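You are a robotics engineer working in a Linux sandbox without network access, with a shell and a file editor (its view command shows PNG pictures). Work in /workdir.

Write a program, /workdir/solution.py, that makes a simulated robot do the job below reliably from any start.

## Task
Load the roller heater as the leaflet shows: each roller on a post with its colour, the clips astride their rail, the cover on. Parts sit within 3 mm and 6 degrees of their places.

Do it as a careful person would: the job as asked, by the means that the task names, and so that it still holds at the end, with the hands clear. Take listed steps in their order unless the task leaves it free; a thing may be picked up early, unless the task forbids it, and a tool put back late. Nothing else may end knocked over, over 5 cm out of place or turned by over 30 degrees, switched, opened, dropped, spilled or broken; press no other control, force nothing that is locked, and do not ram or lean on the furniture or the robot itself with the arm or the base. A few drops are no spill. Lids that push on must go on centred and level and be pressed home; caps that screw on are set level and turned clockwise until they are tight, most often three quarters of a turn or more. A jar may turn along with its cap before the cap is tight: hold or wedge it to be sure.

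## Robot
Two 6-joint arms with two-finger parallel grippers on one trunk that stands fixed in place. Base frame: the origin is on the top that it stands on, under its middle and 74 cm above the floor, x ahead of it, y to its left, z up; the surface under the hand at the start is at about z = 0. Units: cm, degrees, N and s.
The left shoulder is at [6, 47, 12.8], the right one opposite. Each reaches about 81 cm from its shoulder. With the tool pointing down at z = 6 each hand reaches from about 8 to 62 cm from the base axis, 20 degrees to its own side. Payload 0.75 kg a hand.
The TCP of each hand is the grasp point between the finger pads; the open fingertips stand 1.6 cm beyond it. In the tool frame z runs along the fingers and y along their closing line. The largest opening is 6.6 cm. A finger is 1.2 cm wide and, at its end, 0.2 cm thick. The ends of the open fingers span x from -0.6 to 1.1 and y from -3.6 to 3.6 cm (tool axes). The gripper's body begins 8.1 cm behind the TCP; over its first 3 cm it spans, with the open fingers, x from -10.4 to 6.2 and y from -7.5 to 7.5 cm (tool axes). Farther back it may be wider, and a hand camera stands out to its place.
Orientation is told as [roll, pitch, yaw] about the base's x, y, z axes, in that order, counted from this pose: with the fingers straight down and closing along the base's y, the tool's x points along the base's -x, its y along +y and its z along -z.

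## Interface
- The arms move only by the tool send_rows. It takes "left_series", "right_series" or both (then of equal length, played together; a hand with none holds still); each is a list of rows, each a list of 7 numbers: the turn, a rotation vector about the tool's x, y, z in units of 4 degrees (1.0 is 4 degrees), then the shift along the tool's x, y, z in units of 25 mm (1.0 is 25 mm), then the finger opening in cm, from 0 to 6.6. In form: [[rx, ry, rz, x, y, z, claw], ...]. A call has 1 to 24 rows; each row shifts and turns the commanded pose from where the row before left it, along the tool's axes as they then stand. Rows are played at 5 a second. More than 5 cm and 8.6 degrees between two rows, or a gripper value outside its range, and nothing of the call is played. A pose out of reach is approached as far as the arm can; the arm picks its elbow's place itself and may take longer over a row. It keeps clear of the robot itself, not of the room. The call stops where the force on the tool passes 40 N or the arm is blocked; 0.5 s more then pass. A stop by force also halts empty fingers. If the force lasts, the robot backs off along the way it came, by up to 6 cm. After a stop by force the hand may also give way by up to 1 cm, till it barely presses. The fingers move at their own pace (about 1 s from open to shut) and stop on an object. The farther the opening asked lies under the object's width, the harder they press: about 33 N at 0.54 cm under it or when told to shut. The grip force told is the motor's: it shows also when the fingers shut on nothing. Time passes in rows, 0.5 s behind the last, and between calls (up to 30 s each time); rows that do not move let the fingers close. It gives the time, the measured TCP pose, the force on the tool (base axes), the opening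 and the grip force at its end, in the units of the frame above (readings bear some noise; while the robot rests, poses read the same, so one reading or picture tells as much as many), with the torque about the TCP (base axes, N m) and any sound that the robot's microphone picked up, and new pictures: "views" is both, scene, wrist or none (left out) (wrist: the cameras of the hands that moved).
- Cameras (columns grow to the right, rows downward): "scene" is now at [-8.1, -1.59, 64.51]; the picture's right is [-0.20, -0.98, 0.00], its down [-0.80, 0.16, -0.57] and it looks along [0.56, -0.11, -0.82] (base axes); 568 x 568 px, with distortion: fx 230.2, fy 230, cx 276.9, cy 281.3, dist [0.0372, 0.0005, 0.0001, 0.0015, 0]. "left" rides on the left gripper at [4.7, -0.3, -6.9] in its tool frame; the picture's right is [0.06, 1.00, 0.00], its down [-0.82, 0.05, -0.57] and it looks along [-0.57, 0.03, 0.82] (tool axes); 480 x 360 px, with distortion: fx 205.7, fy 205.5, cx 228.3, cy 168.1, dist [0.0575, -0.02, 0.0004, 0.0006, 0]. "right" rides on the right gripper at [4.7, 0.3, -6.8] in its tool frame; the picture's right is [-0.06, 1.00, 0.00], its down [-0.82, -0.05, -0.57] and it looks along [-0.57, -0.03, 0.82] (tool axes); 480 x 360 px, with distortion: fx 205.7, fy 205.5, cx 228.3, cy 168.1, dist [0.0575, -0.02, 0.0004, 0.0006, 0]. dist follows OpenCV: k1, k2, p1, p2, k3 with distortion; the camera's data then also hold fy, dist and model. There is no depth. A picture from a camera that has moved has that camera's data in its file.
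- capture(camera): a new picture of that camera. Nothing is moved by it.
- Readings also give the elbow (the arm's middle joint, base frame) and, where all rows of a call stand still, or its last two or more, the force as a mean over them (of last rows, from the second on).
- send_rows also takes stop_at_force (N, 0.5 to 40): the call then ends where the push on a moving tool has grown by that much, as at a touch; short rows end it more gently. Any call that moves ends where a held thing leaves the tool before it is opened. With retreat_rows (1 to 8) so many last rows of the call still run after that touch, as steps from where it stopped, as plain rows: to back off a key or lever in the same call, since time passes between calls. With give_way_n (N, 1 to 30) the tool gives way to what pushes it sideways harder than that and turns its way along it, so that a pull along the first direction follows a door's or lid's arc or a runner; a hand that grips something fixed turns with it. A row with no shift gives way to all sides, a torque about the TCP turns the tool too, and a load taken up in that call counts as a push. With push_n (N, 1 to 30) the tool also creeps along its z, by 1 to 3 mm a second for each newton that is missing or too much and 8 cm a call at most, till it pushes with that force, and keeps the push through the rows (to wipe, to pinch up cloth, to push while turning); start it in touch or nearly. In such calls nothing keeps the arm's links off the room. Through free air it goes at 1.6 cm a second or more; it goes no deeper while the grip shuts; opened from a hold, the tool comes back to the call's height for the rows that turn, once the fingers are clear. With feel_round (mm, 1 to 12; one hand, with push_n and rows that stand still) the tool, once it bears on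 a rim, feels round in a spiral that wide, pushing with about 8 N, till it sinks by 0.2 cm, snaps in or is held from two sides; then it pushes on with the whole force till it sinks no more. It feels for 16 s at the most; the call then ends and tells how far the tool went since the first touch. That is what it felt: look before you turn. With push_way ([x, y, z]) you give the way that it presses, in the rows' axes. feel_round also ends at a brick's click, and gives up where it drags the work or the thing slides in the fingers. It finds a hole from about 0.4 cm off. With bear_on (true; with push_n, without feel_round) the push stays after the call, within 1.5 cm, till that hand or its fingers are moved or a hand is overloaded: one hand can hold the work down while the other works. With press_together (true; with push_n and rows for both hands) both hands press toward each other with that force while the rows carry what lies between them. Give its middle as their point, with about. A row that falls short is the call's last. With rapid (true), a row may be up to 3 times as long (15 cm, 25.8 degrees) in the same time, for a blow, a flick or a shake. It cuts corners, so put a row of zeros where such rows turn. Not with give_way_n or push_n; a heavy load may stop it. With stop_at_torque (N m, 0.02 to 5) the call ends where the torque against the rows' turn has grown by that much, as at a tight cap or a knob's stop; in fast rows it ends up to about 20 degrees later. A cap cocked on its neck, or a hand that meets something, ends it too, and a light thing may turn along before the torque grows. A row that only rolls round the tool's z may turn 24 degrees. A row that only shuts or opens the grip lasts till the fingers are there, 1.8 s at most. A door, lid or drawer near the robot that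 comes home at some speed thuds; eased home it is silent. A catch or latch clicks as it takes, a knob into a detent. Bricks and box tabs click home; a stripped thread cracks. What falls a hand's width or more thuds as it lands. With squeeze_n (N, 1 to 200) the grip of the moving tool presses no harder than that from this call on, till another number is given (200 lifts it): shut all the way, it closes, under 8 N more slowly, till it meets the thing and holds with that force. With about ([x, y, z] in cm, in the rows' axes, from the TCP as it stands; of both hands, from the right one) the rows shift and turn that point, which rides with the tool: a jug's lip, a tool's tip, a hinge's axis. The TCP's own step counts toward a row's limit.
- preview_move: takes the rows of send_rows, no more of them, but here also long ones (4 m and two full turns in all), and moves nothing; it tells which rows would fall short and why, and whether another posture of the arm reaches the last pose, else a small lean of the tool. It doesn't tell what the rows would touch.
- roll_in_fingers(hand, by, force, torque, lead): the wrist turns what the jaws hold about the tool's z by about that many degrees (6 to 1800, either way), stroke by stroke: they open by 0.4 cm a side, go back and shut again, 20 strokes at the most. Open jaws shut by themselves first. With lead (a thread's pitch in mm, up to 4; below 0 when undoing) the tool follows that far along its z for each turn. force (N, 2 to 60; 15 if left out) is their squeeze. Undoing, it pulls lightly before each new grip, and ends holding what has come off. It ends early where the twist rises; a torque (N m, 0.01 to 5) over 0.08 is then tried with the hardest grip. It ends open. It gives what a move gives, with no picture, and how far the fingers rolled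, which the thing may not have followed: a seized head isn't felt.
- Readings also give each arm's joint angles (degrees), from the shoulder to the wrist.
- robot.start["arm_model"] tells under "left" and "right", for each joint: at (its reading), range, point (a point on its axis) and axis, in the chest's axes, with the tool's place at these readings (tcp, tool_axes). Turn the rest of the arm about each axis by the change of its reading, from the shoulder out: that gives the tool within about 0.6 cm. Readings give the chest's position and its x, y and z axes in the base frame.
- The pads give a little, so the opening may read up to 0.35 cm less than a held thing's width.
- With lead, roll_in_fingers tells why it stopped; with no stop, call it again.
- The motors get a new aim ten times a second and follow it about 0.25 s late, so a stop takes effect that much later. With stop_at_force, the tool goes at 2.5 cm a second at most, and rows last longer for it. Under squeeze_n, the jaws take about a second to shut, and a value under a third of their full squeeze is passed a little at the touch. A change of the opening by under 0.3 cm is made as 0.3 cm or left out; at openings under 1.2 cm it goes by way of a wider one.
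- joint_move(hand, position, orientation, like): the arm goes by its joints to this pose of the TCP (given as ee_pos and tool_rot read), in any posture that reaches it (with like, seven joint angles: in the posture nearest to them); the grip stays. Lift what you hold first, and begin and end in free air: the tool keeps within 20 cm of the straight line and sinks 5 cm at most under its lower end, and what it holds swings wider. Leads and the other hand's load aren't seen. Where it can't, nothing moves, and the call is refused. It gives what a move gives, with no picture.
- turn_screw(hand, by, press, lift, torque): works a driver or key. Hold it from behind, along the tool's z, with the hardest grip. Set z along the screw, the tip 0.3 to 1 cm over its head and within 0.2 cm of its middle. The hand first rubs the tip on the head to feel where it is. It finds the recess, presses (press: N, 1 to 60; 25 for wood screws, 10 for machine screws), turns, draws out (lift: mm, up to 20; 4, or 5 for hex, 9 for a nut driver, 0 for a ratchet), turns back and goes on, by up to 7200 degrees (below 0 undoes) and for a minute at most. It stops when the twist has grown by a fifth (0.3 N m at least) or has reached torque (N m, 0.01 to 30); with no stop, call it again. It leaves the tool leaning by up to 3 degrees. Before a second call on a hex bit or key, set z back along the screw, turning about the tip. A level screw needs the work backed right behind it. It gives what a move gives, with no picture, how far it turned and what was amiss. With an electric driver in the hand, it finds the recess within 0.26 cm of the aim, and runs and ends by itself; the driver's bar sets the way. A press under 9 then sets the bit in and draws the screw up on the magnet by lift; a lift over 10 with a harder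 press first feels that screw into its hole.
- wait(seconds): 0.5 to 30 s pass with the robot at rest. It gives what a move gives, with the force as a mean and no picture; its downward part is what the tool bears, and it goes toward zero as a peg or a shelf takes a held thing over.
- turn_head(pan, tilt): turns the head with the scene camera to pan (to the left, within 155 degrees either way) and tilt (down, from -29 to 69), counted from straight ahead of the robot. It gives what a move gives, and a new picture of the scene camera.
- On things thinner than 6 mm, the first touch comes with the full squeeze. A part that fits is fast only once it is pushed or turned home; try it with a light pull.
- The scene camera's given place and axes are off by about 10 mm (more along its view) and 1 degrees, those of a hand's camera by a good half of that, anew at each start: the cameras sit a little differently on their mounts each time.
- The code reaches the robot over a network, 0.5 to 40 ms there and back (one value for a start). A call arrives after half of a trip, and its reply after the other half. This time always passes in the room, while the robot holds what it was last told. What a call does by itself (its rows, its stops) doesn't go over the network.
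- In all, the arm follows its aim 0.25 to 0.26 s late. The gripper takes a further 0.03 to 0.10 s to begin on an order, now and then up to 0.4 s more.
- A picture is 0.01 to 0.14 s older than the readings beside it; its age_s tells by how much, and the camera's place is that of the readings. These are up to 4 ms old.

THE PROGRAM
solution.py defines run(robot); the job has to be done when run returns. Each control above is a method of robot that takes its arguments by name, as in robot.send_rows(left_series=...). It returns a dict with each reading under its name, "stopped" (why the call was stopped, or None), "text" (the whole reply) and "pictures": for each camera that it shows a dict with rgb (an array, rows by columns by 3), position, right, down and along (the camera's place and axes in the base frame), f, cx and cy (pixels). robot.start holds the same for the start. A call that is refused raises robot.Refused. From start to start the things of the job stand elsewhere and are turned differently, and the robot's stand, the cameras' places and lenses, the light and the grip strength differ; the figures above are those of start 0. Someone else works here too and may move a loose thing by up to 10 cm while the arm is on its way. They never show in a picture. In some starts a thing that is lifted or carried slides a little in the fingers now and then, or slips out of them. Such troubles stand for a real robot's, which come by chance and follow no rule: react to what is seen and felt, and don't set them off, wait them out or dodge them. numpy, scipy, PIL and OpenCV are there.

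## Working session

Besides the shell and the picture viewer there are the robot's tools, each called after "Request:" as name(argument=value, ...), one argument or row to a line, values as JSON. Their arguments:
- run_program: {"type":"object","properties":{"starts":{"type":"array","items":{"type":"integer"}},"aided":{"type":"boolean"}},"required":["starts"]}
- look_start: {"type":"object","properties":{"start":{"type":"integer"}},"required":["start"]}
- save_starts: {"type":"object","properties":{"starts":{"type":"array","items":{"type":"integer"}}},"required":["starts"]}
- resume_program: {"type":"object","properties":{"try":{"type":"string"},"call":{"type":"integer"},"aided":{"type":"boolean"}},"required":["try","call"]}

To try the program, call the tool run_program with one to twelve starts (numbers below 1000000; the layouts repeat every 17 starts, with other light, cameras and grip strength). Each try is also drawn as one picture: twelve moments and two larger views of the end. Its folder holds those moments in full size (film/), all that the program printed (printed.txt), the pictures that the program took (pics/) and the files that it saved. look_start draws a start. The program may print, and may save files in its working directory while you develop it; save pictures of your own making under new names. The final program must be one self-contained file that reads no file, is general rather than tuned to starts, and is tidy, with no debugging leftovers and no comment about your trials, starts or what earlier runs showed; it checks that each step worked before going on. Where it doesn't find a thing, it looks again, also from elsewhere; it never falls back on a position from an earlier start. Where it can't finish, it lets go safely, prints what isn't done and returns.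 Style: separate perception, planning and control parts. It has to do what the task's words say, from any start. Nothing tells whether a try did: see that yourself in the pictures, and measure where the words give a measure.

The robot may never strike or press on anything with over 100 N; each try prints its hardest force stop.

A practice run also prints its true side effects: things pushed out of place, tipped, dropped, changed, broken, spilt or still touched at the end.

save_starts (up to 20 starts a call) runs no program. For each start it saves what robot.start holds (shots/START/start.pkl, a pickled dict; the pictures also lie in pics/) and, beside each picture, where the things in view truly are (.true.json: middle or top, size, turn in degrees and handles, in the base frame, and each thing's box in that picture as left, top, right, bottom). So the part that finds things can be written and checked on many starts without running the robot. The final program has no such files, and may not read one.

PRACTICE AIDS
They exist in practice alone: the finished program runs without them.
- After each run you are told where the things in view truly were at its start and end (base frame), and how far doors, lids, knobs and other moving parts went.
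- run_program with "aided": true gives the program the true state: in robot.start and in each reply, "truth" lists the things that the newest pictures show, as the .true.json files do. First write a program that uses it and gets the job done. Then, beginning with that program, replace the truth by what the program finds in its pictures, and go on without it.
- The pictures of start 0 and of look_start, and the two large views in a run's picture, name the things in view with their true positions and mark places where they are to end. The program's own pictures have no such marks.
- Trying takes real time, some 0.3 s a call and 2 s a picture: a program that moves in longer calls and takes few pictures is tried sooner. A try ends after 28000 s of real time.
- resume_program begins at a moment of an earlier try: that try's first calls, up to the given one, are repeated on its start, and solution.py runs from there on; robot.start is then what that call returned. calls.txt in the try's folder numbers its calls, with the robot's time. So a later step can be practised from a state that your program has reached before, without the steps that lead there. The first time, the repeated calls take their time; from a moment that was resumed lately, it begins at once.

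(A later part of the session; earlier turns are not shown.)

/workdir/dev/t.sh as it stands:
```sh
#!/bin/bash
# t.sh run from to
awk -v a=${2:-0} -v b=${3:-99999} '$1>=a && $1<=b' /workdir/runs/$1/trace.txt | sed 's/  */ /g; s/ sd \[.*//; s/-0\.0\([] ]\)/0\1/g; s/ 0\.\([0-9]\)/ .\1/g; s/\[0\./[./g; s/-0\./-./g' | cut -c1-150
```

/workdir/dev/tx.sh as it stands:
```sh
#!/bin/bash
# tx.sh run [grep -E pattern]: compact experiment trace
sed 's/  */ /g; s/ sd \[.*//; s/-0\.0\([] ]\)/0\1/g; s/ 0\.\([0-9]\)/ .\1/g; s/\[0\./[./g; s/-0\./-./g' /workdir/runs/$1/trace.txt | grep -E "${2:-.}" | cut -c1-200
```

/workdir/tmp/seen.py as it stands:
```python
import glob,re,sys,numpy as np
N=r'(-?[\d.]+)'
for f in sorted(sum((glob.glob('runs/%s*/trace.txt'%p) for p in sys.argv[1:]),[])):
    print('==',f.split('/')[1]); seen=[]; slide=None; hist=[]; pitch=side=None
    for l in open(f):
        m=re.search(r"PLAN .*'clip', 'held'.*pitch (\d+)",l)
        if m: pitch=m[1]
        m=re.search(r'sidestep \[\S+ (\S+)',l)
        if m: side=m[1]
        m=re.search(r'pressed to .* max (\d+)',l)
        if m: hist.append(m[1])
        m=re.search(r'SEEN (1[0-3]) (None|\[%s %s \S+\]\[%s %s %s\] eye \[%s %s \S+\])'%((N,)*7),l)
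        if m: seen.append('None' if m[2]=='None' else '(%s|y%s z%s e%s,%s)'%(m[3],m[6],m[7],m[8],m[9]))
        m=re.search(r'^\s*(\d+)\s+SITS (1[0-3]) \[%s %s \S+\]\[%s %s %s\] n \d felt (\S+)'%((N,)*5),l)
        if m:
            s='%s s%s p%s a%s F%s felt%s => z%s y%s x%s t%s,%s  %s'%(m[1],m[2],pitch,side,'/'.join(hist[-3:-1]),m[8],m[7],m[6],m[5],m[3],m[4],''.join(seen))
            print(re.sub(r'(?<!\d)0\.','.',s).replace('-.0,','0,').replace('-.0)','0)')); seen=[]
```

Request:
run_program(
  starts=[137,138,139,140,141,142,143,144,145,146,147,148],
)

```text
start 137: the program ran to its end; ended at 854 s after 763 calls; force stops 0; side effects: none; picture: runs/049_start137/film.png
truly, at the start (base frame, cm): roller heater middle [21.5, -6.7, 4.8], turned 179.0 degrees; large roller middle [36.7, 34.7, 3.7], turned 126.0 degrees; large roller middle [34.8, 16.0, 3.7], turned -90.0 degrees; large roller middle [24.4, 24.4, 3.7], turned -171.0 degrees; large roller middle [21.3, 31.5, 3.7], turned -90.0 degrees; medium roller middle [41.2, 20.2, 3.7], turned -139.0 degrees; medium roller middle [30.8, 32.0, 3.7], turned -90.0 degrees; medium roller middle [23.7, 17.9, 3.7], turned 125.0 degrees; small roller middle [39.6, 14.7, 3.7], turned -39.0 degrees; small roller middle [37.8, 26.1, 3.7], turned 30.0 degrees; small roller middle [22.7, 9.3, 3.1], turned 76.0 degrees; roller clip middle [20.2, -31.0, 2.5], turned -142.0 degrees; roller clip middle [25.6, -35.8, 2.5], turned -45.0 degrees; roller clip middle [21.8, -40.5, 2.5], turned -90.0 degrees; roller clip middle [21.8, -46.5, 2.5], turned -90.0 degrees; clear roller cover middle [38.4, -37.5, 5.7], turned -90.0 degrees
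truly, at the end (base frame, cm): roller heater middle [21.4, -6.7, 4.8], turned 180.0 degrees; large roller middle [21.6, -10.1, 8.1], turned 54.0 degrees; large roller middle [26.6, -10.1, 8.1], turned -170.0 degrees; large roller middle [31.6, -10.2, 8.1], turned -171.0 degrees; large roller middle [16.7, -10.1, 8.1], turned -51.0 degrees; medium roller middle [28.2, -2.9, 8.1], turned -91.0 degrees; medium roller middle [24.5, -2.9, 8.1], turned -110.0 degrees; medium roller middle [32.1, -2.9, 8.1], turned 86.0 degrees; small roller middle [21.0, -2.9, 8.1], turned -9.0 degrees; small roller middle [17.9, -2.9, 8.1], turned 20.0 degrees; small roller middle [14.8, -2.8, 8.1], turned 136.0 degrees; roller clip middle [11.0, -8.0, 7.0], turned 180.0 degrees; roller clip middle [11.0, -5.0, 6.9], turned -1.0 degrees; roller clip middle [11.1, -2.0, 6.9], turned 0.0 degrees; roller clip middle [11.0, -11.0, 6.9], turned -1.0 degrees; clear roller cover middle [21.4, -6.6, 9.4], turned 180.0 degrees
calls 763 | 52 SETBACK a large purple roller is not where it was | 678 SETBACK a clip has moved

start 138: the program ran to its end; ended at 919 s after 775 calls; force stops 0; side effects: none; picture: runs/049_start138/film.png
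truly, at the start (base frame, cm): roller heater middle [23.7, -7.7, 4.8], turned -155.0 degrees; large roller middle [43.0, 20.6, 3.7], turned 174.0 degrees; large roller middle [33.0, 15.5, 3.7], turned -94.0 degrees; large roller middle [25.3, 23.3, 3.7], turned 107.0 degrees; large roller middle [21.3, 31.5, 3.7], turned -90.0 degrees; medium roller middle [41.7, 26.0, 3.7], turned 82.0 degrees; medium roller middle [30.8, 32.0, 3.7], turned -90.0 degrees; medium roller middle [33.1, 8.5, 3.1], turned 4.0 degrees; small roller middle [42.1, 15.8, 3.7], turned -90.0 degrees; small roller middle [31.6, 25.2, 3.7], turned -169.0 degrees; small roller middle [25.1, 8.9, 3.1], turned 72.0 degrees; roller clip middle [26.7, -31.6, 2.5], turned -125.0 degrees; roller clip middle [25.1, -25.4, 2.5], turned 135.0 degrees; roller clip middle [21.8, -40.5, 2.5], turned -90.0 degrees; roller clip middle [21.8, -46.5, 2.5], turned -90.0 degrees; clear roller cover middle [38.4, -37.5, 5.7], turned -90.0 degrees
truly, at the end (base frame, cm): roller heater middle [23.7, -7.7, 4.8], turned -155.0 degrees; large roller middle [34.4, -6.5, 8.1], turned -139.0 degrees; large roller middle [20.8, -12.9, 8.1], turned -109.0 degrees; large roller middle [29.9, -8.6, 8.1], turned 1.0 degrees; large roller middle [25.3, -10.8, 8.1], turned -118.0 degrees; medium roller middle [31.7, 0.2, 8.1], turned 37.0 degrees; medium roller middle [24.8, -3.0, 8.1], turned -113.0 degrees; medium roller middle [28.3, -1.4, 8.1], turned -80.0 degrees; small roller middle [16.0, -7.1, 8.1], turned -158.0 degrees; small roller middle [18.8, -5.7, 8.1], turned 105.0 degrees; small roller middle [21.6, -4.5, 8.1], turned 2.0 degrees; roller clip middle [13.6, -10.7, 6.9], turned 25.0 degrees; roller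 clip middle [12.3, -8.0, 7.0], turned -156.0 degrees; roller clip middle [14.8, -13.3, 7.0], turned 24.0 degrees; roller clip middle [16.1, -16.1, 7.0], turned 24.0 degrees; clear roller cover middle [23.6, -7.8, 9.4], turned -155.0 degrees
calls 775 | 102 SETBACK the left arm stopped short: stopped in row 13 (left hand): the held thing left | 128 SETBACK the left arm stopped short: stopped in row 9 (left hand): the held thing left  | 522 SETBACK a clip has moved | 631 SETBACK a clip has moved | 690 SETBACK a clip has moved

start 139: the program ran to its end; ended at 962 s after 796 calls; force stops 0; side effects: none; picture: runs/049_start139/film.png
truly, at the start (base frame, cm): roller heater middle [28.3, -3.4, 4.8], turned 165.0 degrees; large roller middle [46.7, 39.6, 3.7], turned -176.0 degrees; large roller middle [39.8, 21.0, 3.7], turned -90.0 degrees; large roller middle [34.1, 19.9, 3.7], turned -67.0 degrees; large roller middle [26.3, 36.5, 3.7], turned -90.0 degrees; medium roller middle [26.5, 30.6, 3.7], turned -104.0 degrees; medium roller middle [35.8, 37.0, 3.7], turned -90.0 degrees; medium roller middle [24.0, 24.2, 3.7], turned -58.0 degrees; small roller middle [48.0, 24.2, 3.7], turned 74.0 degrees; small roller middle [41.4, 39.8, 3.7], turned 180.0 degrees; small roller middle [37.4, 11.5, 3.1], turned 135.0 degrees; roller clip middle [24.3, -26.9, 2.5], turned 29.0 degrees; roller clip middle [30.4, -25.5, 2.5], turned -29.0 degrees; roller clip middle [26.1, -37.4, 2.5], turned -106.0 degrees; roller clip middle [23.0, -44.4, 2.5], turned -140.0 degrees; clear roller cover middle [42.3, -33.2, 5.7], turned -93.0 degrees
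truly, at the end (base frame, cm): roller heater middle [28.2, -3.2, 4.8], turned 165.0 degrees; large roller middle [27.4, -6.6, 8.1], turned 139.0 degrees; large roller middle [37.1, -9.2, 8.1], turned 146.0 degrees; large roller middle [32.3, -7.9, 8.1], turned -63.0 degrees; large roller middle [22.7, -5.3, 8.1], turned -39.0 degrees; medium roller middle [35.7, -1.3, 8.1], turned -68.0 degrees; medium roller middle [39.4, -2.3, 8.1], turned -135.0 degrees; medium roller middle [32.1, -0.3, 8.1], turned -53.0 degrees; small roller middle [22.8, 2.2, 8.1], turned 32.0 degrees; small roller middle [25.7, 1.5, 8.1], turned 135.0 degrees; small roller middle [28.8, 0.6, 8.1], turned 164.0 degrees; roller clip middle [18.6, 1.1, 6.9], turned -16.0 degrees; roller clip middle [17.8, -1.7, 7.0], turned -15.0 degrees; roller clip middle [19.4, 3.9, 6.9], turned -15.0 degrees; roller clip middle [17.0, -4.7, 7.0], turned 164.0 degrees; clear roller cover middle [28.2, -3.2, 9.4], turned 164.0 degrees
calls 796 | 201 SETBACK the left arm stopped short: stopped in row 7 (left hand): the held thing left

start 140: the program ran to its end; ended at 951 s after 827 calls; force stops 0; side effects: none; picture: runs/049_start140/film.png
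truly, at the start (base frame, cm): roller heater middle [26.2, -2.2, 4.8], turned -8.0 degrees; large roller middle [46.3, 37.0, 3.7], turned -90.0 degrees; large roller middle [38.7, 23.3, 3.7], turned -136.0 degrees; large roller middle [32.6, 26.3, 3.7], turned 5.0 degrees; large roller middle [26.3, 36.5, 3.7], turned -90.0 degrees; medium roller middle [46.9, 31.8, 3.7], turned 138.0 degrees; medium roller middle [35.8, 37.0, 3.7], turned -90.0 degrees; medium roller middle [26.3, 21.0, 3.7], turned -90.0 degrees; small roller middle [49.6, 20.1, 3.7], turned -39.0 degrees; small roller middle [40.9, 35.7, 3.7], turned 107.0 degrees; small roller middle [27.4, 28.9, 3.7], turned 151.0 degrees; roller clip middle [37.8, -16.8, 1.9], turned 109.0 degrees; roller clip middle [30.0, -25.6, 2.5], turned -95.0 degrees; roller clip middle [25.8, -38.2, 2.5], turned -92.0 degrees; roller clip middle [25.6, -44.2, 2.5], turned -92.0 degrees; clear roller cover middle [42.5, -35.7, 5.7], turned -92.0 degrees
truly, at the end (base frame, cm): roller heater middle [26.2, -2.2, 4.8], turned -8.0 degrees; large roller middle [31.4, 0.6, 8.1], turned 6.0 degrees; large roller middle [16.5, 2.6, 8.1], turned 165.0 degrees; large roller middle [21.5, 1.9, 8.1], turned 17.0 degrees; large roller middle [26.4, 1.2, 8.1], turned -140.0 degrees; medium roller middle [19.0, -5.1, 8.1], turned 174.0 degrees; medium roller middle [15.1, -4.6, 8.1], turned -169.0 degrees; medium roller middle [22.7, -5.6, 8.1], turned -84.0 degrees; small roller middle [26.1, -6.0, 8.1], turned -140.0 degrees; small roller middle [32.3, -6.9, 8.1], turned 106.0 degrees; small roller middle [29.2, -6.4, 8.1], turned 147.0 degrees; roller clip middle [35.9, -7.9, 7.0], turned 172.0 degrees; roller clip middle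 [36.7, -2.1, 6.9], turned -7.0 degrees; roller clip middle [37.1, 0.9, 6.9], turned -8.0 degrees; roller clip middle [36.3, -5.1, 6.9], turned -8.0 degrees; clear roller cover middle [26.1, -2.2, 9.4], turned 172.0 degrees
calls 827 | 168 SETBACK the left arm stopped short: stopped in row 8 (left hand): the held thing left  | 228 SETBACK the left arm stopped short: stopped in row 9 (left hand): the held thing left  | 506 SETBACK the heater is not where it was | 653 SETBACK a clip has moved | 715 SETBACK a clip is not where it was

start 141: the program ran to its end; ended at 741 s after 669 calls; force stops 0; side effects: none; picture: runs/049_start141/film.png
truly, at the start (base frame, cm): roller heater middle [30.5, -0.4, 4.8], turned 142.0 degrees; large roller middle [46.6, 29.3, 3.7], turned -163.0 degrees; large roller middle [40.6, 18.5, 3.7], turned -40.0 degrees; large roller middle [35.6, 28.5, 3.7], turned 129.0 degrees; large roller middle [26.3, 36.5, 3.7], turned -90.0 degrees; medium roller middle [40.2, 39.9, 3.7], turned -172.0 degrees; medium roller middle [35.8, 37.0, 3.7], turned -90.0 degrees; medium roller middle [34.9, 18.7, 3.7], turned -162.0 degrees; small roller middle [49.2, 40.4, 3.7], turned -45.0 degrees; small roller middle [45.1, 34.8, 3.7], turned 17.0 degrees; small roller middle [28.5, 28.3, 3.7], turned 5.0 degrees; roller clip middle [23.6, -21.7, 2.5], turned 146.0 degrees; roller clip middle [32.0, -28.0, 2.5], turned 133.0 degrees; roller clip middle [26.4, -34.6, 2.5], turned -91.0 degrees; roller clip middle [26.2, -40.6, 2.5], turned -91.0 degrees; clear roller cover middle [43.0, -31.9, 5.7], turned -91.0 degrees
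truly, at the end (base frame, cm): roller heater middle [30.5, -0.4, 4.8], turned 142.0 degrees; large roller middle [24.5, -0.2, 8.1], turned -121.0 degrees; large roller middle [32.4, -6.5, 8.1], turned -69.0 degrees; large roller middle [28.4, -3.3, 8.1], turned 39.0 degrees; large roller middle [36.4, -9.4, 8.1], turned -120.0 degrees; medium roller middle [38.2, -1.6, 8.1], turned 159.0 degrees; medium roller middle [35.2, 0.7, 8.1], turned 171.0 degrees; medium roller middle [41.1, -3.9, 8.1], turned 178.0 degrees; small roller middle [27.5, 6.7, 8.1], turned -107.0 degrees; small roller middle [32.4, 2.9, 8.1], turned 29.0 degrees; small roller middle [30.0, 4.8, 8.1], turned -34.0 degrees; roller clip middle [25.0, 9.5, 7.0], turned 142.0 degrees; roller clip middle [19.6, 2.5, 6.9], turned 142.0 degrees; roller clip middle [21.4, 4.8, 7.0], turned -39.0 degrees; roller clip middle [23.2, 7.2, 6.9], turned -38.0 degrees; clear roller cover middle [30.5, -0.4, 9.4], turned -38.0 degrees
calls 669 |

start 142: the program ran to its end; ended at 907 s after 770 calls; force stops 1, the hardest at 40 N; side effects: none; picture: runs/049_start142/film.png
truly, at the start (base frame, cm): roller heater middle [26.2, -0.1, 4.8], turned 174.0 degrees; large roller middle [47.2, 28.8, 3.7], turned -174.0 degrees; large roller middle [33.1, 24.1, 3.7], turned -1.0 degrees; large roller middle [26.0, 26.6, 3.7], turned -134.0 degrees; large roller middle [26.3, 36.5, 3.7], turned -90.0 degrees; medium roller middle [40.8, 34.2, 3.7], turned -76.0 degrees; medium roller middle [35.8, 37.0, 3.7], turned -90.0 degrees; medium roller middle [31.6, 12.3, 3.1], turned 83.0 degrees; small roller middle [47.0, 18.3, 3.7], turned -179.0 degrees; small roller middle [42.7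, 26.6, 3.7], turned 2.0 degrees; small roller middle [33.0, 18.6, 3.7], turned 67.0 degrees; roller clip middle [28.4, -14.6, 1.9], turned 43.0 degrees; roller clip middle [31.9, -22.4, 2.5], turned 177.0 degrees; roller clip middle [25.7, -32.1, 2.5], turned 75.0 degrees; roller clip middle [24.1, -39.0, 2.5], turned -5.0 degrees; clear roller cover middle [42.4, -33.8, 5.7], turned -94.0 degrees
truly, at the end (base frame, cm): roller heater middle [26.0, 0.2, 4.8], turned 174.0 degrees; large roller middle [20.8, -2.7, 8.1], turned 130.0 degrees; large roller middle [30.7, -3.8, 8.1], turned 23.0 degrees; large roller middle [25.7, -3.3, 8.1], turned 179.0 degrees; large roller middle [35.6, -4.4, 8.1], turned -156.0 degrees; medium roller middle [29.3, 3.6, 8.1], turned -101.0 degrees; medium roller middle [36.9, 2.8, 8.1], turned -168.0 degrees; medium roller middle [33.1, 3.2, 8.1], turned 160.0 degrees; small roller middle [19.6, 4.7, 8.1], turned 171.0 degrees; small roller middle [22.7, 4.3, 8.1], turned -13.0 degrees; small roller middle [25.8, 4.0, 8.1], turned 111.0 degrees; roller clip middle [15.5, -0.1, 7.0], turned -6.0 degrees; roller clip middle [15.1, -3.1, 7.0], turned -6.0 degrees; roller clip middle [16.1, 5.8, 6.9], turned 175.0 degrees; roller clip middle [15.8, 2.8, 6.9], turned -7.0 degrees; clear roller cover middle [25.9, 0.2, 9.4], turned 174.0 degrees
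calls 770 | 478 SETBACK the right arm stopped short: stopped (right hand): the force on the tool passe

start 143: the program ran to its end; ended at 1259 s after 978 calls; force stops 0; side effects: none; picture: runs/049_start143/film.png
truly, at the start (base frame, cm): roller heater middle [27.7, 0.2, 4.8], turned -84.0 degrees; large roller middle [48.0, 21.5, 3.7], turned -150.0 degrees; large roller middle [35.0, 27.0, 3.7], turned 175.0 degrees; large roller middle [28.7, 29.4, 3.7], turned -159.0 degrees; large roller middle [26.3, 36.5, 3.7], turned -90.0 degrees; medium roller middle [47.4, 29.0, 3.7], turned -157.0 degrees; medium roller middle [35.8, 37.0, 3.7], turned -90.0 degrees; medium roller middle [26.3, 21.0, 3.7], turned -90.0 degrees; small roller middle [41.5, 35.3, 3.7], turned -111.0 degrees; small roller middle [47.2, 37.6, 3.7], turned -49.0 degrees; small roller middle [35.1, 20.5, 3.7], turned 86.0 degrees; roller clip middle [23.7, -21.7, 2.5], turned 87.0 degrees; roller clip middle [29.9, -29.6, 2.5], turned 167.0 degrees; roller clip middle [26.8, -35.5, 2.5], turned -90.0 degrees; roller clip middle [26.8, -41.5, 2.5], turned -90.0 degrees; clear roller cover middle [43.4, -32.5, 5.7], turned -90.0 degrees
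truly, at the end (base frame, cm): roller heater middle [27.7, 0.0, 4.8], turned -85.0 degrees; large roller middle [30.7, 5.6, 8.1], turned 147.0 degrees; large roller middle [31.2, 0.6, 8.1], turned -128.0 degrees; large roller middle [30.2, 10.5, 8.1], turned -153.0 degrees; large roller middle [31.6, -4.4, 8.1], turned -106.0 degrees; medium roller middle [23.3, 6.4, 8.1], turned 152.0 degrees; medium roller middle [23.6, 2.7, 8.1], turned -76.0 degrees; medium roller middle [22.9, 10.2, 8.1], turned -50.0 degrees; small roller middle [24.3, -3.9, 8.1], turned 145.0 degrees; small roller middle [24.6, -7.1, 8.1], turned -113.0 degrees; small roller middle [24.0, -0.8, 8.1], turned 89.0 degrees; roller clip middle [30.2, -10.2, 6.9], turned 96.0 degrees; roller clip middle [24.2, -10.7, 6.9], turned 96.0 degrees; roller clip middle [33.3, -9.9, 6.9], turned -85.0 degrees; roller clip middle [27.2, -10.5, 6.9], turned -85.0 degrees; clear roller cover middle [27.6, 0.1, 9.4], turned -84.0 degrees
calls 978 | 96 SETBACK a large purple roller is not where it was | 584 SETBACK a clip has moved

start 144: the program ran to its end; ended at 775 s after 704 calls; force stops 0; side effects: none; picture: runs/049_start144/film.png
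truly, at the start (base frame, cm): roller heater middle [29.6, -3.5, 4.8], turned 9.0 degrees; large roller middle [41.5, 35.1, 3.7], turned -83.0 degrees; large roller middle [40.5, 23.8, 3.7], turned -154.0 degrees; large roller middle [31.6, 27.3, 3.7], turned -36.0 degrees; large roller middle [26.3, 36.5, 3.7], turned -90.0 degrees; medium roller middle [49.0, 21.4, 3.7], turned 6.0 degrees; medium roller middle [35.8, 37.0, 3.7], turned -90.0 degrees; medium roller middle [28.2, 18.5, 3.7], turned -112.0 degrees; small roller middle [52.7, 36.5, 3.1], turned -46.0 degrees; small roller middle [26.1, 30.2, 3.7], turned 38.0 degrees; small roller middle [28.0, 9.2, 3.1], turned 87.0 degrees; roller clip middle [31.4, -24.4, 2.5], turned -114.0 degrees; roller clip middle [24.5, -28.3, 2.5], turned -12.0 degrees; roller clip middle [26.8, -35.3, 2.5], turned 5.0 degrees; roller clip middle [26.0, -43.2, 2.5], turned -91.0 degrees; clear roller cover middle [42.7, -34.4, 5.7], turned -91.0 degrees
truly, at the end (base frame, cm): roller heater middle [29.6, -3.5, 4.8], turned 9.0 degrees; large roller middle [28.8, -0.1, 8.1], turned -174.0 degrees; large roller middle [23.9, -0.9, 8.1], turned 156.0 degrees; large roller middle [33.8, 0.7, 8.1], turned -85.0 degrees; large roller middle [18.9, -1.6, 8.1], turned -171.0 degrees; medium roller middle [19.7, -8.9, 8.1], turned -22.0 degrees; medium roller middle [27.2, -7.7, 8.1], turned -141.0 degrees; medium roller middle [23.5, -8.3, 8.1], turned -103.0 degrees; small roller middle [30.6, -7.1, 8.1], turned -126.0 degrees; small roller middle [33.7, -6.7, 8.1], turned 69.0 degrees; small roller middle [36.8, -6.2, 8.1], turned 70.0 degrees; roller clip middle [40.5, -6.3, 6.9], turned 9.0 degrees; roller clip middle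 [39.1, 2.6, 6.9], turned 9.0 degrees; roller clip middle [39.6, -0.3, 6.9], turned 9.0 degrees; roller clip middle [40.1, -3.3, 6.9], turned 9.0 degrees; clear roller cover middle [29.5, -3.4, 9.4], turned -171.0 degrees
calls 704 | 92 SETBACK a large purple roller is not where it was | 562 SETBACK a clip has moved

start 145: the program ran to its end; ended at 978 s after 787 calls; force stops 0; side effects: none; picture: runs/049_start145/film.png
truly, at the start (base frame, cm): roller heater middle [24.3, -14.8, 4.8], turned 9.0 degrees; large roller middle [47.7, 24.7, 3.7], turned -102.0 degrees; large roller middle [27.3, 3.9, 3.1], turned 96.0 degrees; large roller middle [27.9, 19.7, 3.7], turned -7.0 degrees; large roller middle [28.1, 28.4, 3.7], turned -102.0 degrees; medium roller middle [46.0, 16.4, 3.7], turned -102.0 degrees; medium roller middle [37.5, 26.9, 3.7], turned -102.0 degrees; medium roller middle [31.5, -1.5, 3.1], turned 16.0 degrees; small roller middle [43.7, 10.1, 3.7], turned -129.0 degrees; small roller middle [42.6, 21.7, 3.7], turned -98.0 degrees; small roller middle [40.0, 0.6, 3.1], turned -27.0 degrees; roller clip middle [24.1, -31.8, 2.5], turned -125.0 degrees; roller clip middle [32.0, -37.5, 2.5], turned -153.0 degrees; roller clip middle [19.2, -54.2, 1.9], turned -88.0 degrees; roller clip middle [24.9, -41.9, 2.5], turned -11.0 degrees; clear roller cover middle [43.4, -42.5, 5.7], turned -90.0 degrees
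truly, at the end (base frame, cm): roller heater middle [24.3, -14.7, 4.8], turned 10.0 degrees; large roller middle [18.6, -12.1, 8.1], turned 170.0 degrees; large roller middle [13.6, -12.9, 8.1], turned 72.0 degrees; large roller middle [23.6, -11.2, 8.1], turned 4.0 degrees; large roller middle [28.4, -10.4, 8.1], turned -129.0 degrees; medium roller middle [18.2, -19.6, 8.1], turned -165.0 degrees; medium roller middle [22.0, -18.9, 8.1], turned -115.0 degrees; medium roller middle [14.5, -20.1, 8.1], turned 46.0 degrees; small roller middle [31.6, -17.3, 8.1], turned 130.0 degrees; small roller middle [25.4, -18.3, 8.1], turned 161.0 degrees; small roller middle [28.5, -17.8, 8.1], turned -27.0 degrees; roller clip middle [33.8, -8.4, 7.0], turned 10.0 degrees; roller clip middle [35.3, -17.2, 7.0], turned 10.0 degrees; roller clip middle [34.9, -14.5, 6.9], turned 9.0 degrees; roller clip middle [34.3, -11.4, 6.9], turned 10.0 degrees; clear roller cover middle [24.3, -14.7, 9.4], turned -170.0 degrees
calls 787 | 755 SETBACK a cover has moved

start 146: the program ran to its end; ended at 777 s after 696 calls; force stops 0; side effects: none; picture: runs/049_start146/film.png
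truly, at the start (base frame, cm): roller heater middle [30.2, 1.6, 4.8], turned -8.0 degrees; large roller middle [43.3, 37.4, 3.7], turned -42.0 degrees; large roller middle [33.6, 22.6, 3.7], turned -46.0 degrees; large roller middle [32.8, 29.0, 3.7], turned -90.0 degrees; large roller middle [26.3, 36.5, 3.7], turned -90.0 degrees; medium roller middle [45.1, 25.7, 3.7], turned -139.0 degrees; medium roller middle [35.8, 37.0, 3.7], turned -90.0 degrees; medium roller middle [23.3, 20.9, 3.7], turned -53.0 degrees; small roller middle [50.4, 43.4, 3.1], turned 75.0 degrees; small roller middle [44.9, 31.9, 3.7], turned 80.0 degrees; small roller middle [28.2, 25.9, 3.7], turned -108.0 degrees; roller clip middle [32.4, -23.0, 2.5], turned 100.0 degrees; roller clip middle [41.5, -13.7, 1.9], turned 147.0 degrees; roller clip middle [26.8, -35.5, 2.5], turned -90.0 degrees; roller clip middle [18.4, -43.4, 1.9], turned -9.0 degrees; clear roller cover middle [43.4, -32.5, 5.7], turned -90.0 degrees
truly, at the end (base frame, cm): roller heater middle [30.2, 1.6, 4.8], turned -8.0 degrees; large roller middle [35.4, 4.4, 8.1], turned 30.0 degrees; large roller middle [30.5, 5.2, 8.1], turned -84.0 degrees; large roller middle [25.5, 5.8, 8.1], turned -118.0 degrees; large roller middle [20.6, 6.6, 8.1], turned -157.0 degrees; medium roller middle [22.9, -1.2, 8.1], turned -87.0 degrees; medium roller middle [19.1, -0.7, 8.1], turned -169.0 degrees; medium roller middle [26.7, -1.7, 8.1], turned -61.0 degrees; small roller middle [30.1, -2.1, 8.1], turned 67.0 degrees; small roller middle [36.3, -3.0, 8.1], turned 52.0 degrees; small roller middle [33.1, -2.7, 8.1], turned -98.0 degrees; roller clip middle [40.7, 1.8, 6.9], turned 172.0 degrees; roller clip middle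 [39.9, -4.1, 7.0], turned 172.0 degrees; roller clip middle [40.3, -1.2, 6.9], turned -7.0 degrees; roller clip middle [41.1, 4.7, 6.9], turned 172.0 degrees; clear roller cover middle [30.1, 1.7, 9.4], turned 172.0 degrees
calls 696 |

start 147: the program ran to its end; ended at 896 s after 771 calls; force stops 0; side effects: none; picture: runs/049_start147/film.png
truly, at the start (base frame, cm): roller heater middle [29.2, -11.1, 4.8], turned -86.0 degrees; large roller middle [45.2, 18.1, 3.7], turned -29.0 degrees; large roller middle [39.8, 11.0, 3.7], turned -90.0 degrees; large roller middle [30.4, 17.0, 3.7], turned -57.0 degrees; large roller middle [26.3, 26.5, 3.7], turned -90.0 degrees; medium roller middle [40.6, 25.0, 3.7], turned -151.0 degrees; medium roller middle [35.8, 27.0, 3.7], turned -90.0 degrees; medium roller middle [24.1, 19.1, 3.7], turned -136.0 degrees; small roller middle [49.1, 10.9, 3.7], turned -159.0 degrees; small roller middle [45.8, 25.5, 3.7], turned -102.0 degrees; small roller middle [32.7, 11.2, 3.7], turned -90.0 degrees; roller clip middle [30.1, -30.2, 2.5], turned -33.0 degrees; roller clip middle [33.1, -40.6, 2.5], turned -126.0 degrees; roller clip middle [26.8, -45.5, 2.5], turned -90.0 degrees; roller clip middle [26.8, -51.5, 2.5], turned -90.0 degrees; clear roller cover middle [43.4, -42.5, 5.7], turned -90.0 degrees
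truly, at the end (base frame, cm): roller heater middle [29.1, -10.7, 4.8], turned -86.0 degrees; large roller middle [32.0, -0.4, 8.1], turned -26.0 degrees; large roller middle [32.9, -15.3, 8.1], turned -97.0 degrees; large roller middle [32.3, -5.3, 8.1], turned -63.0 degrees; large roller middle [32.6, -10.3, 8.1], turned -97.0 degrees; medium roller middle [24.6, -0.4, 8.1], turned 124.0 degrees; medium roller middle [24.9, -4.2, 8.1], turned -127.0 degrees; medium roller middle [25.1, -7.9, 8.1], turned -124.0 degrees; small roller middle [25.7, -17.7, 8.1], turned 143.0 degrees; small roller middle [25.3, -11.4, 8.1], turned -159.0 degrees; small roller middle [25.5, -14.5, 8.1], turned -84.0 degrees; roller clip middle [31.3, -21.0, 6.9], turned -86.0 degrees; roller clip middle [25.4, -21.4, 7.0], turned -87.0 degrees; roller clip middle [34.3, -20.8, 7.0], turned -86.0 degrees; roller clip middle [28.3, -21.2, 7.0], turned -86.0 degrees; clear roller cover middle [29.1, -10.7, 9.4], turned -87.0 degrees
calls 771 |

start 148: the program ran to its end; ended at 1008 s after 820 calls; force stops 0; side effects: none; picture: runs/049_start148/film.png
truly, at the start (base frame, cm): roller heater middle [31.4, -14.7, 4.8], turned -16.0 degrees; large roller middle [46.6, 20.3, 3.7], turned 117.0 degrees; large roller middle [39.8, 11.0, 3.7], turned -90.0 degrees; large roller middle [24.7, 16.2, 3.7], turned 64.0 degrees; large roller middle [26.3, 26.5, 3.7], turned -90.0 degrees; medium roller middle [31.7, 20.1, 3.7], turned 99.0 degrees; medium roller middle [35.8, 27.0, 3.7], turned -90.0 degrees; medium roller middle [30.4, 14.1, 3.7], turned -27.0 degrees; small roller middle [52.7, 13.7, 3.1], turned 106.0 degrees; small roller middle [39.8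, 20.0, 3.7], turned -90.0 degrees; small roller middle [33.9, 8.3, 3.7], turned -6.0 degrees; roller clip middle [31.8, -34.4, 2.5], turned 107.0 degrees; roller clip middle [22.7, -37.9, 2.5], turned 171.0 degrees; roller clip middle [26.2, -45.0, 2.5], turned -92.0 degrees; roller clip middle [26.5, -53.9, 2.5], turned 70.0 degrees; clear roller cover middle [42.9, -42.4, 5.7], turned -92.0 degrees
truly, at the end (base frame, cm): roller heater middle [31.3, -14.7, 4.8], turned -16.0 degrees; large roller middle [32.1, -11.3, 8.1], turned 71.0 degrees; large roller middle [22.5, -8.5, 8.1], turned -86.0 degrees; large roller middle [36.9, -12.6, 8.1], turned 5.0 degrees; large roller middle [27.3, -9.9, 8.1], turned -83.0 degrees; medium roller middle [23.8, -16.5, 8.1], turned -26.0 degrees; medium roller middle [27.4, -17.5, 8.1], turned -134.0 degrees; medium roller middle [20.1, -15.4, 8.1], turned -52.0 degrees; small roller middle [36.8, -20.1, 8.1], turned -76.0 degrees; small roller middle [30.8, -18.4, 8.1], turned 137.0 degrees; small roller middle [33.8, -19.3, 8.1], turned -46.0 degrees; roller clip middle [41.0, -18.8, 6.9], turned 164.0 degrees; roller clip middle [42.6, -13.1, 6.9], turned 164.0 degrees; roller clip middle [41.8, -16.0, 6.9], turned -16.0 degrees; roller clip middle [40.2, -21.8, 6.9], turned 164.0 degrees; clear roller cover middle [31.3, -14.6, 9.4], turned 164.0 degrees
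calls 820 | 592 SETBACK a clip has moved
```

```bash
cd /workdir && python3 tmp/seen.py 049 | cut -c1-66 | awk '/^==/{name=substr($2,10);next}{print name, $0}' | awk '{split($8,a,"z"); if (a[2]+0>0.03 || $4=="p16" || $4=="p24") print}'; dev/t.sh 049_start140 500 514 | cut -c1-170 | grep -v "PRINT\|RECOVER"; dev/t.sh 049_start142 470 479 | cut -c1-170 | grep -v "PRINT\|RECOVER"; dev/tx.sh 049_start143 'PLAN' | awk '$1>430' | cut -c1-130 | grep -v "'held'"
```

```text
137 584 s12 p16 a-.07 F14/20 felt.57 => z.53 y.09 x.02 t-.6,-1.5  (-.5
138 629 s11 p16 a-.07 F19/19 felt-.1 => z-.02 y.06 x.06 t-1.3,-1.5  (1
139 765 s13 p16 a-.07 F17/17 felt-.04 => z-.03 y.00 x-.05 t-1.2,.2  (-
141 469 s10 p16 a-.07 F14/16 felt-.09 => z-.06 y-.07 x.00 t-2.0,-.8  (
141 637 s13 p16 a-.07 F11/11 felt-.04 => z-.06 y.09 x.05 t-2.5,-2.2  (
144 498 s13 p24 a.14 F18/18 felt-.12 => z-.05 y.00 x-.03 t.7,.4  (-.5|
144 553 s12 p16 a.07 F3/8 felt-.05 => z-.35 y.15 x-.05 t-1.5,1.6  (-1.
145 704 s10 p16 a.07 F8/8 felt-.09 => z-.04 y.07 x.02 t-2.2,.2  (-2.5|
145 753 s11 p24 a-.14 F8/8 felt-.08 => z-.01 y.11 x-.04 t.6,.7  (1.0|y
146 475 s12 p24 a.14 F17/17 felt-.02 => z-.14 y.12 x-.00 t-.9,.2  (-1.
146 528 s11 p16 a.07 F8/8 felt-.1 => z-.05 y.10 x.02 t-1.2,-.1  (-.8|y
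146 665 s13 p16 a-.07 F17/17 felt-.11 => z-.07 y-.01 x.03 t-.6,-1.4  (
147 740 s10 p24 a.14 F13/13 felt-.02 => z.06 y.08 x.04 t-3.4,-.5  (-2.
 500 go l [26.18 -6.25 12.74] miss [.5 -.4 -.1] [-.02 .13 -.29] b0.0 F [6 -26 6] w 2.13
 501 go l [26.19 -6.26 12.02] miss [.4 .2 .2] [-.04 .13 -.14] b-.1 F [3 -8 -1] w 2.13
 502 go l [26.14 -6.20 11.66] miss [.4 .3 .1] [.01 .08 -.34] b0.1 F [2 -11 4] w 2.13
 503 go l [25.91 -6.08 10.92] miss [-.1 -.4 .1] [.25 -.04 .04] b0.1 F [0 -6 6] w 2.13
 504 held small green roller 82/90 s0.94 at [25.89 -6.11 10.79] yaw -7.7 tilt .4 d [0 .1 .0][-.05 -.00 .02]
 504 fit heater 69/89 s0.00 at [26.25 -2.27 -.00] yaw -7.6 tilt .3 d [.1 -.2 -.1][.06 .02 -.00]
 505 go l [26.27 -6.22 12.44] miss [.2 .1 .1] [-.16 .10 .16] b0.2 F [-5 24 -8] w 2.13
 506 held small green roller 75/86 s0.91 at [26.33 -6.22 12.44] yaw -7.5 tilt .5 d [.0 -.2 .0][.05 .00 -.01]
 506 fit heater NONE
 506 find heater NONE
 506 SETBACK the heater is not where it was
 507 fingers .0 -> 2.13
 508 go l [26.22 -6.13 13.56] miss [0 -.1 0] [-.06 .01 -.05] b0.1 F [-4 25 -8] w 2.13
 509 LOCATE_HEATER
 509 PARK
 511 go l [24.25 44.77 26.21] miss [0 .5 .0] [-.25 .23 -.21] b0.0 F [7 -3 5] w 2.13
 512 find heater 294/316 s0.00 at [27.29 -1.30 .98] yaw -8.1 tilt 1.5 d
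 513 go r [30.85 -5.11 17.01] miss [-.4 .0 .1] [-.09 -.11 -.01] b0.0 F [-9 -15 -6] w 6.6
 514 find heater 223/274 s0.00 at [26.08 -2.28 .11] yaw -7.9 tilt .3 d [.2 .2 .1][-1.06 -1.14 .11]
 514 PLAN ('left', 'small green roller', 'held', 'grasp', 0, 'pitch 25', 'slot', 7, '[.5 -3.8 5.0]', 'tilt 0', 'cost 3.3')
 514 PARK
 470 go r [16.83 5.27 5.69] miss [0 .0 -.2] [.03 .07 -.02] b0.2 P14.6 L[.03 .41 -.18] F [0 7 21] w 1.56
 471 go r [16.84 5.32 5.22] miss [.4 0 -.1] [.02 .01 .21] b0.2 P14.8 L[.04 -.42 -.05] F [-5 -16 12] w 1.56
 471 pressed to 26 N, left .07 miss [.02 .01] push 13 max 16
 472 go r [16.79 5.36 5.04] miss [-.2 0 0] [.07 -.02 -.07] b0.2 P13.1 L[.05 .14 .03] F [1 13 24] w 1.56
 473 go r [16.79 5.36 5.04] miss [-.3 0 0] [.07 -.02 -.25] b0.2 P13.7 L[.05 .14 .03] F [-3 -2 23] w 1.56
 474 go r [16.79 5.37 5.04] miss [-.3 0 0] [.07 -.03 -.25] b0.2 P15.7 L[.05 .09 .03] F [-2 -4 21] w 1.56
 475 go r [16.80 5.37 5.04] miss [-.3 .1 0] [.06 -.03 -.25] b0.2 P17.7 L[.09 .11 .07] F [-3 -8 21] w 1.56
 476 go r [16.80 5.36 5.04] miss [-.2 .1 0] [.06 -.03 -.25] b0.2 P19.8 L[.09 -.07 .08] F [-4 -10 23] w 1.56
 477 go r [16.80 5.37 5.03] miss [-.2 .1 -.1] [.06 -.04 -.24] b0.2 P21.8 L[.09 -.11 -.02] F [1 8 32] w 1.56
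 478 STOPPED stopped (right hand): the force on the tool passed its limit at 40 N (the readings are from after the stop); the commanded pose is now th
 478 SETBACK the right arm stopped short: stopped (right hand): the force on the tool passed its limit at 40 N (the readings are from after the stop);
 479 fingers .0 -> 1.56
 440 PLAN ('left', 'small green roller', '[46.8 38.0 3.9]', 'grasp', 2, 'pitch 16', 'slot', 9, '[6.7 -3.8 5.0]', 'tilt 0', 'cost .
 478 PLAN ('right', 'clip', '[26.7 -35.5 2.4]', 'grasp', 0, 'pitch 0', 'slot', 13, '[10.4 4.5 5.0]', 'tilt 0', 'cost .9')
 532 PLAN ('right', 'clip', '[23.5 -21.7 2.4]', 'grasp', 0, 'pitch 0', 'slot', 12, '[10.4 1.5 5.0]', 'tilt 0', 'cost 1.1')
 582 PLAN ('right', 'clip', '[26.6 -43.0 2.4]', 'grasp', 0, 'pitch 0', 'slot', 11, '[10.4 -1.5 5.0]', 'tilt 0', 'cost 2.1')
 593 PLAN ('right', 'clip', '[26.8 -41.5 2.1]', 'grasp', 0, 'pitch 0', 'slot', 11, '[10.4 -1.5 5.0]', 'tilt 0', 'cost 1.9')
 645 PLAN ('right', 'clip', '[29.8 -29.5 2.1]', 'grasp', 1, 'pitch 8', 'slot', 10, '[10.4 -4.5 5.0]', 'tilt 0', 'cost 2.9')
 728 PLAN ('right', 'clip', '[14.0 -11.9 1.8]', 'grasp', 1, 'pitch 8', 'slot', 10, '[10.4 -4.5 5.0]', 'tilt 0', 'cost 2.7')
 811 PLAN ('right', 'clip', '[14.0 -11.8 1.8]', 'grasp', 1, 'pitch 8', 'slot', 10, '[10.4 -4.5 5.0]', 'tilt 0', 'cost 2.7')
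 894 PLAN ('right', 'clip', '[14.0 -11.8 1.8]', 'grasp', 1, 'pitch 8', 'slot', 10, '[10.4 -4.5 5.0]', 'tilt 0', 'cost 2.7')
 943 PLAN ('right', 'cover', '[43.1 -32.0 9.6]', 'grasp', 1, 'pitch 8', 'slot', 14, '[.0 .0 4.3]', 'tilt 0', 'cost 1.4')
```

```bash
cd /workdir && python3 tmp/seen.py 049_start143 049_start137 049_start140 | cut -c1-140; dev/t.sh 049_start143 660 712 | cut -c1-150 | grep -v "PRINT\|RECOVER"
```

```text
== 049_start137
481 s10 p0 a-.02 F8/9 felt.04 => z-.08 y.22 x.08 t2.5,-3.0  (7.1|y.30 z.32 e.0,-.2)(.0|y.15 z-.02 e.5,.3)
531 s11 p8 a-.03 F19/19 felt-.02 => z-.05 y.09 x-.02 t-1.9,.7  (-2.3|y.05 z.08 e0,-.3)(-2.4|y.07 z.03 e.6,.0)
584 s12 p16 a-.07 F14/20 felt.57 => z.53 y.09 x.02 t-.6,-1.5  (-.5|y-.08 z.95 e.0,-.3)(-.9|y.10 z.51 e.6,.2)
669 s12 p0 a.05 F15/15 felt.01 => z-.02 y.11 x.06 t-1.8,-1.5  (-1.2|y.05 z.53 e.0,-.2)(-1.9|y.06 z-.10 e.6,.2)
733 s13 p0 a-.02 F13/16 felt.03 => z-.05 y.10 x-.01 t-1.4,-.5  (-1.2|y-.03 z.69 e.0,-.2)(-1.2|y.03 z.08 e.7,-.3)
== 049_start140
592 s13 p8 a.03 F9/9 felt-.03 => z-.06 y.10 x-.01 t.6,.5  (.5|y.01 z.20 e.0,-.3)(.3|y.09 z.01 e-.6,.1)
644 s12 p8 a.03 F6/7 felt-.03 => z-.09 y.02 x-.04 t-1.2,2.4  (-1.1|y-.09 z.18 e.1,-.3)(-1.2|y.03 z-.02 e-.6,-.1)
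706 s11 p0 a.02 F8/8 felt-.03 => z-.04 y.01 x-.02 t-2.2,1.3  (-1.4|y-.03 z.23 e.0,-.3)(-2.0|y.02 z.04 e-.6,.1)
768 s10 p8 a.03 F17/17 felt-.0 => z.01 y.08 x.02 t-3.2,-.4  (-3.5|y-.05 z.41 e.0,-.3)(-4.1|y.04 z.20 e.6,-.1)
== 049_start143
532 s13 p0 a.02 F12/12 felt.06 => z-.02 y.09 x-.01 t-1.1,.2  (.4|y.14 z.02 e0,-.2)(-1.9|y.04 z.09 e.7,0)
582 s12 p0 a.02 F12/20 felt-.0 => z-.02 y.11 x-.01 t1.4,.5  (7.4|y.24 z.42 e0,-.2)(-.8|y.01 z.04 e.7,0)
645 s11 p0 a.02 F8/12 felt-.01 => z-.03 y.17 x.00 t1.3,.0  (7.7|y.31 z.39 e0,-.2)(-1.1|y.06 z.03 e.7,0)
696 s10 p8 a.03 F18/18 felt.15 => z.21 y.05 x.01 t-.8,.3  (-1.2|y-.04 z.51 e0,-.3)(-1.0|y.03 z.32 e.7,0)
777 s10 p8 a.05 F18/18 felt.15 => z.14 y.05 x-.01 t-2.0,.2  (-2.1|y-.01 z.35 e0,-.3)(-2.2|y.04 z.26 e.7,0)
862 s10 p8 a.07 F16/23 felt.2 => z.24 y.12 x.02 t-1.2,.6  (.4|y.06 z.70 e0,-.3)(-1.8|y.07 z.35 e.7,0)
943 s10 p8 a.00 F20/20 felt-.08 => z-.04 y-.03 x-.04 t-1.4,1.9  (-1.4|y-.11 z.21 e0,-.3)(-1.5|y-.03 z.08 e.7,0)
 660 go r [24.19 -10.45 13.73] miss [-.5 0 -.1] [-.15 -.19 -.23] b0.0 F [-3 -10 -4] w 1.63
 661 held clip 38/50 s0.85 at [24.25 -10.37 13.91] yaw -83.4 tilt 1.0 d [.3 .4 .1][-.02 .05 .16]
 661 fit heater 130/146 s0.00 at [27.36 .26 .03] yaw -83.6 tilt .1 d [.1 .0 -.1][-.05 .03 .03]
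 661 AIM foot in seat [-.19 .19 8.89] sidestep [.00 .03 .00]
 662 go r [24.13 -10.37 11.33] miss [-.3 .2 .1] [-.05 -.21 -.22] b0.0 L[.11 -.49 .25] F [6 12 2] w 1.63
 663 go r [24.05 -10.49 10.02] miss [-.5 .3 -.3] [.03 -.09 -.07] b0 L[.11 .35 -.10] F [1 1 4] w 1.63
 664 go r [24.11 -10.46 9.24] miss [-.1 .1 -.1] [-.03 -.12 .07] b0.3 L[.06 -.09 -.00] F [-6 -11 -3] w 1.63
 665 go r [24.11 -10.61 8.53] miss [.2 -.1 .2] [-.03 .03 .01] b0.1 L[-.09 -.18 .03] F [-4 -9 -2] w 1.63
 666 held clip 57/69 s0.87 at [24.12 -10.63 8.53] yaw -83.3 tilt 2.1 d [-.2 .0 .5][-.00 -.02 .04]
 666 fit heater 91/105 s0.00 at [27.36 .20 .01] yaw -83.8 tilt .0 d [.0 0 -.2][.06 -.01 .01]
 666 AIM foot in seat [.01 .07 3.52] sidestep [.00 .03 .00]
 667 go r [24.09 -10.61 8.26] miss [-.1 .2 0] [-.05 -.01 -.08] b0 L[-.01 .03 .01] F [-1 -1 3] w 1.63
 668 go r [24.06 -10.65 7.89] miss [.0 .1 -.1] [-.02 .03 .02] b0.1 L[.02 .13 .01] F [-2 -6 0] w 1.63
 669 go r [24.02 -10.63 7.60] miss [0 .0 0] [.02 .00 -.06] b0.1 L[.02 .01 .00] F [-5 -9 -1] w 1.59
 670 go r [24.04 -10.51 7.21] miss [0 -.1 .0] [.00 -.11 .04] b0.2 L[-.00 -.25 -.02] F [-5 -10 -2] w 1.59
 671 go r [24.09 -10.55 7.16] miss [.0 .0 .0] [-.04 -.07 .05] b0 L[-.01 -.17 .04] F [5 10 -0] w 1.59
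 672 go r [24.08 -10.63 7.23] miss [-.1 .1 .0] [-.03 .00 -.07] b-.2 L[-.01 .07 .05] F [5 12 -0] w 1.59
 673 go r [24.05 -10.61 7.02] miss [-.2 .0 .1] [-.01 -.01 -.06] b0 L[-.05 .10 -.01] F [-2 -4 1] w 1.59
 674 go r [24.04 -10.60 6.87] miss [-.3 0 .1] [.01 -.02 -.10] b0.1 L[-.04 .11 .01] F [-5 -10 1] w 1.59
 675 go r [24.04 -10.58 6.87] miss [-.4 .1 .1] [.01 -.04 -.25] b0.1 P1.2 L[-.03 .07 .02] F [-4 -9 4] w 1.59
 676 go r [24.05 -10.57 6.89] miss [-.2 .1 -.2] [-.00 -.05 -.27] b0.1 P4.2 L[.01 -.16 -.21] F [-4 -9 8] w 1.59
 677 go r [24.05 -10.59 6.88] miss [-.2 .1 .0] [-.00 -.03 -.24] b0.1 P7.4 L[.01 -.12 -.01] F [0 4 18] w 1.59
 678 go r [24.05 -10.64 6.68] miss [-.1 .2 .0] [.00 .02 -.05] b0.1 P10.3 L[.06 .20 .15] F [4 6 18] w 1.59
 679 go r [24.04 -10.60 6.65] miss [-.2 .2 -.1] [.01 -.02 -.22] b0.1 P10.9 L[.07 .01 .03] F [-4 -9 14] w 1.59
 680 go r [24.03 -10.55 6.63] miss [-.2 .1 -.1] [.01 -.07 -.23] b0.1 P13.6 L[.06 -.13 -.02] F [-0 1 19] w 1.59
 681 go r [24.03 -10.59 6.49] miss [-.3 0 .2] [.01 -.03 -.11] b0.1 P16.3 L[-.05 .13 .15] F [1 4 21] w 1.59
 682 go r [24.01 -10.68 6.26] miss [-.1 -.1 .2] [.03 .06 .05] b0.1 P17.6 L[-.08 .22 .03] F [-2 -4 14] w 1.59
 682 pressed to 26 N, left -.05 miss [.03 .06] push 17 max 18
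 683 go r [23.99 -10.64 5.93] miss [.2 -.3 -.1] [.06 .01 .09] b0.1 P17.0 L[-.04 -.08 -.20] F [-3 -6 14] w 1.59
 684 go r [23.97 -10.62 5.78] miss [.1 .1 -.1] [.07 .00 -.10] b0.1 P16.0 L[.18 -.08 .09] F [0 1 22] w 1.59
 685 go r [23.97 -10.65 5.51] miss [.0 -.1 .2] [.08 .02 .02] b0.1 P17.2 L[.02 .06 .15] F [0 4 22] w 1.59
 686 go r [23.97 -10.62 5.29] miss [-.1 -.1 .2] [.07 .00 -.03] b0.1 P16.9 L[.01 .09 .15] F [-1 2 20] w 1.59
 686 pressed to 26 N, left .10 miss [.07 .00] push 17 max 18
 687 go r [23.98 -10.64 5.24] miss [-.2 0 .2] [.06 .02 -.20] b0.1 P17.3 L[.01 .08 .19] F [-6 -5 23] w 1.59
 688 go r [23.98 -10.64 5.24] miss [-.2 -.1 .0] [.07 .02 -.25] b0.1 P19.8 L[-.04 .05 -.11] F [-5 -6 27] w 1.59
 689 go r [23.98 -10.64 5.23] miss [-.2 -.1 .1] [.07 .02 -.24] b0.1 P22.9 L[-.03 .05 -.00] F [-5 -6 28] w 1.59
 690 go r [23.98 -10.65 5.22] miss [-.3 .0 .3] [.06 .03 -.24] b0.1 P25.9 L[.01 .11 .29] F [-4 -7 31] w 1.59
 690 pressed to 26 N, left .95 miss [.06 .03] push 29 max 29
 691 go r [24.25 -10.53 9.28] miss [.0 .0 .0] [-.00 .00 -.01] b0.0 F [-4 -6 2] w 1.59
 692 fingers 2.29 -> 2.18
 693 go r [24.20 -10.50 14.41] miss [.0 0 .1] [-.04 -.09 .09] b-.1 F [-1 0 -7] w 2.29
 693 CHECK_SEATED
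 694 fit heater 127/134 s0.00 at [27.38 .27 -.03] yaw -83.8 tilt .1 d [.0 .1 -.1][-.06 .02 -.03]
 694 fit clip 78/86 s0.81 at [23.98 -10.57 5.47] yaw -83.7 tilt 1.2 d [-1.2 .1 .1][.00 -.04 .51]
 694 SEEN 10 [-1.2 .1 .1][.00 -.04 .51] eye [0 -.3 1.0]
 695 go r [30.13 -20.23 15.88] miss [-.4 .3 .3] [-.17 -.02 -.38] b0.0 F [7 9 2] w 6.59
 696 fit heater 86/94 s0.00 at [27.36 .21 .05] yaw -83.8 tilt .1 d [.1 .0 -.1][-.01 -.00 .05]
 696 fit clip 123/148 s0.92 at [24.03 -10.75 5.36] yaw -83.1 tilt .9 d [-1.0 .2 .8][.14 .03 .32]
 696 SEEN 10 [-1.0 .2 .8][.14 .03 .32] eye [.7 0 .7]
 696 SITS 10 [-.8 .3 .3][.01 .05 .21] n 2 felt .15
 697 go r [24.25 -10.46 14.72] miss [-.6 .4 -.1] [-.16 -.18 -.21] b0.0 F [-4 -11 -4] w 2.37
 698 go r [24.12 -10.46 12.01] miss [-.4 .2 -.3] [-.03 -.18 -.15] b0.1 F [1 -0 4] w 2.37
 699 go r [24.05 -10.60 10.67] miss [-.2 -.1 0] [.05 -.04 -.03] b0.1 F [1 2 5] w 2.37
 700 go r [24.04 -10.56 9.95] miss [-.2 -.1 -.1] [.05 -.08 .02] b0.2 F [0 1 4] w 2.37
 701 go r [24.16 -10.58 9.31] miss [-.1 .2 .3] [-.07 -.06 -.06] b0.2 F [2 2 6] w 2.37
 702 go r [24.18 -10.64 9.16] miss [.1 .1 .2] [-.09 .00 -.14] b0.1 F [1 2 6] w 2.33
 703 fingers .0 -> 1.66
 704 go r [24.17 -10.84 5.54] miss [.8 -.8 .2] [.04 .18 .65] b0.0 F [8 13 -4] w 1.66
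 705 go r [24.11 -10.79 5.75] miss [.5 -.1 0] [.09 .13 .65] b0.0 P0.0 F [7 14 -6] w 1.66
 706 go r [24.19 -10.68 6.07] miss [-.1 -.1 -.2] [.01 .03 .53] b0.0 P0.0 F [8 14 -6] w 1.63
 707 go r [24.19 -10.65 6.25] miss [.1 .0 .1] [.01 -.01 .55] b0.0 P0.0 F [7 13 -6] w 1.63
 708 go r [24.13 -10.58 6.42] miss [-.1 -.1 .1] [.07 -.07 .58] b0.0 P0.0 F [7 13 -5] w 1.63
 709 go r [24.10 -10.61 6.59] miss [-.1 .2 -.1] [.10 -.05 .61] b0.0 P0.0 F [8 16 -7] w 1.63
 710 go r [24.25 -10.65 6.76] miss [.1 -.2 0] [-.04 -.00 .64] b0.0 P0.0 F [8 14 -6] w 1.63
 711 go r [24.27 -10.68 6.96] miss [-.1 .2 -.1] [-.07 .03 .64] b0.0 P0.0 F [9 15 -6] w 1.63
 712 go r [24.26 -10.39 7.96] miss [-.9 .3 .1] [-.06 -.26 -.16] b0.0 P0.0 F [6 11 1] w 1.63
```

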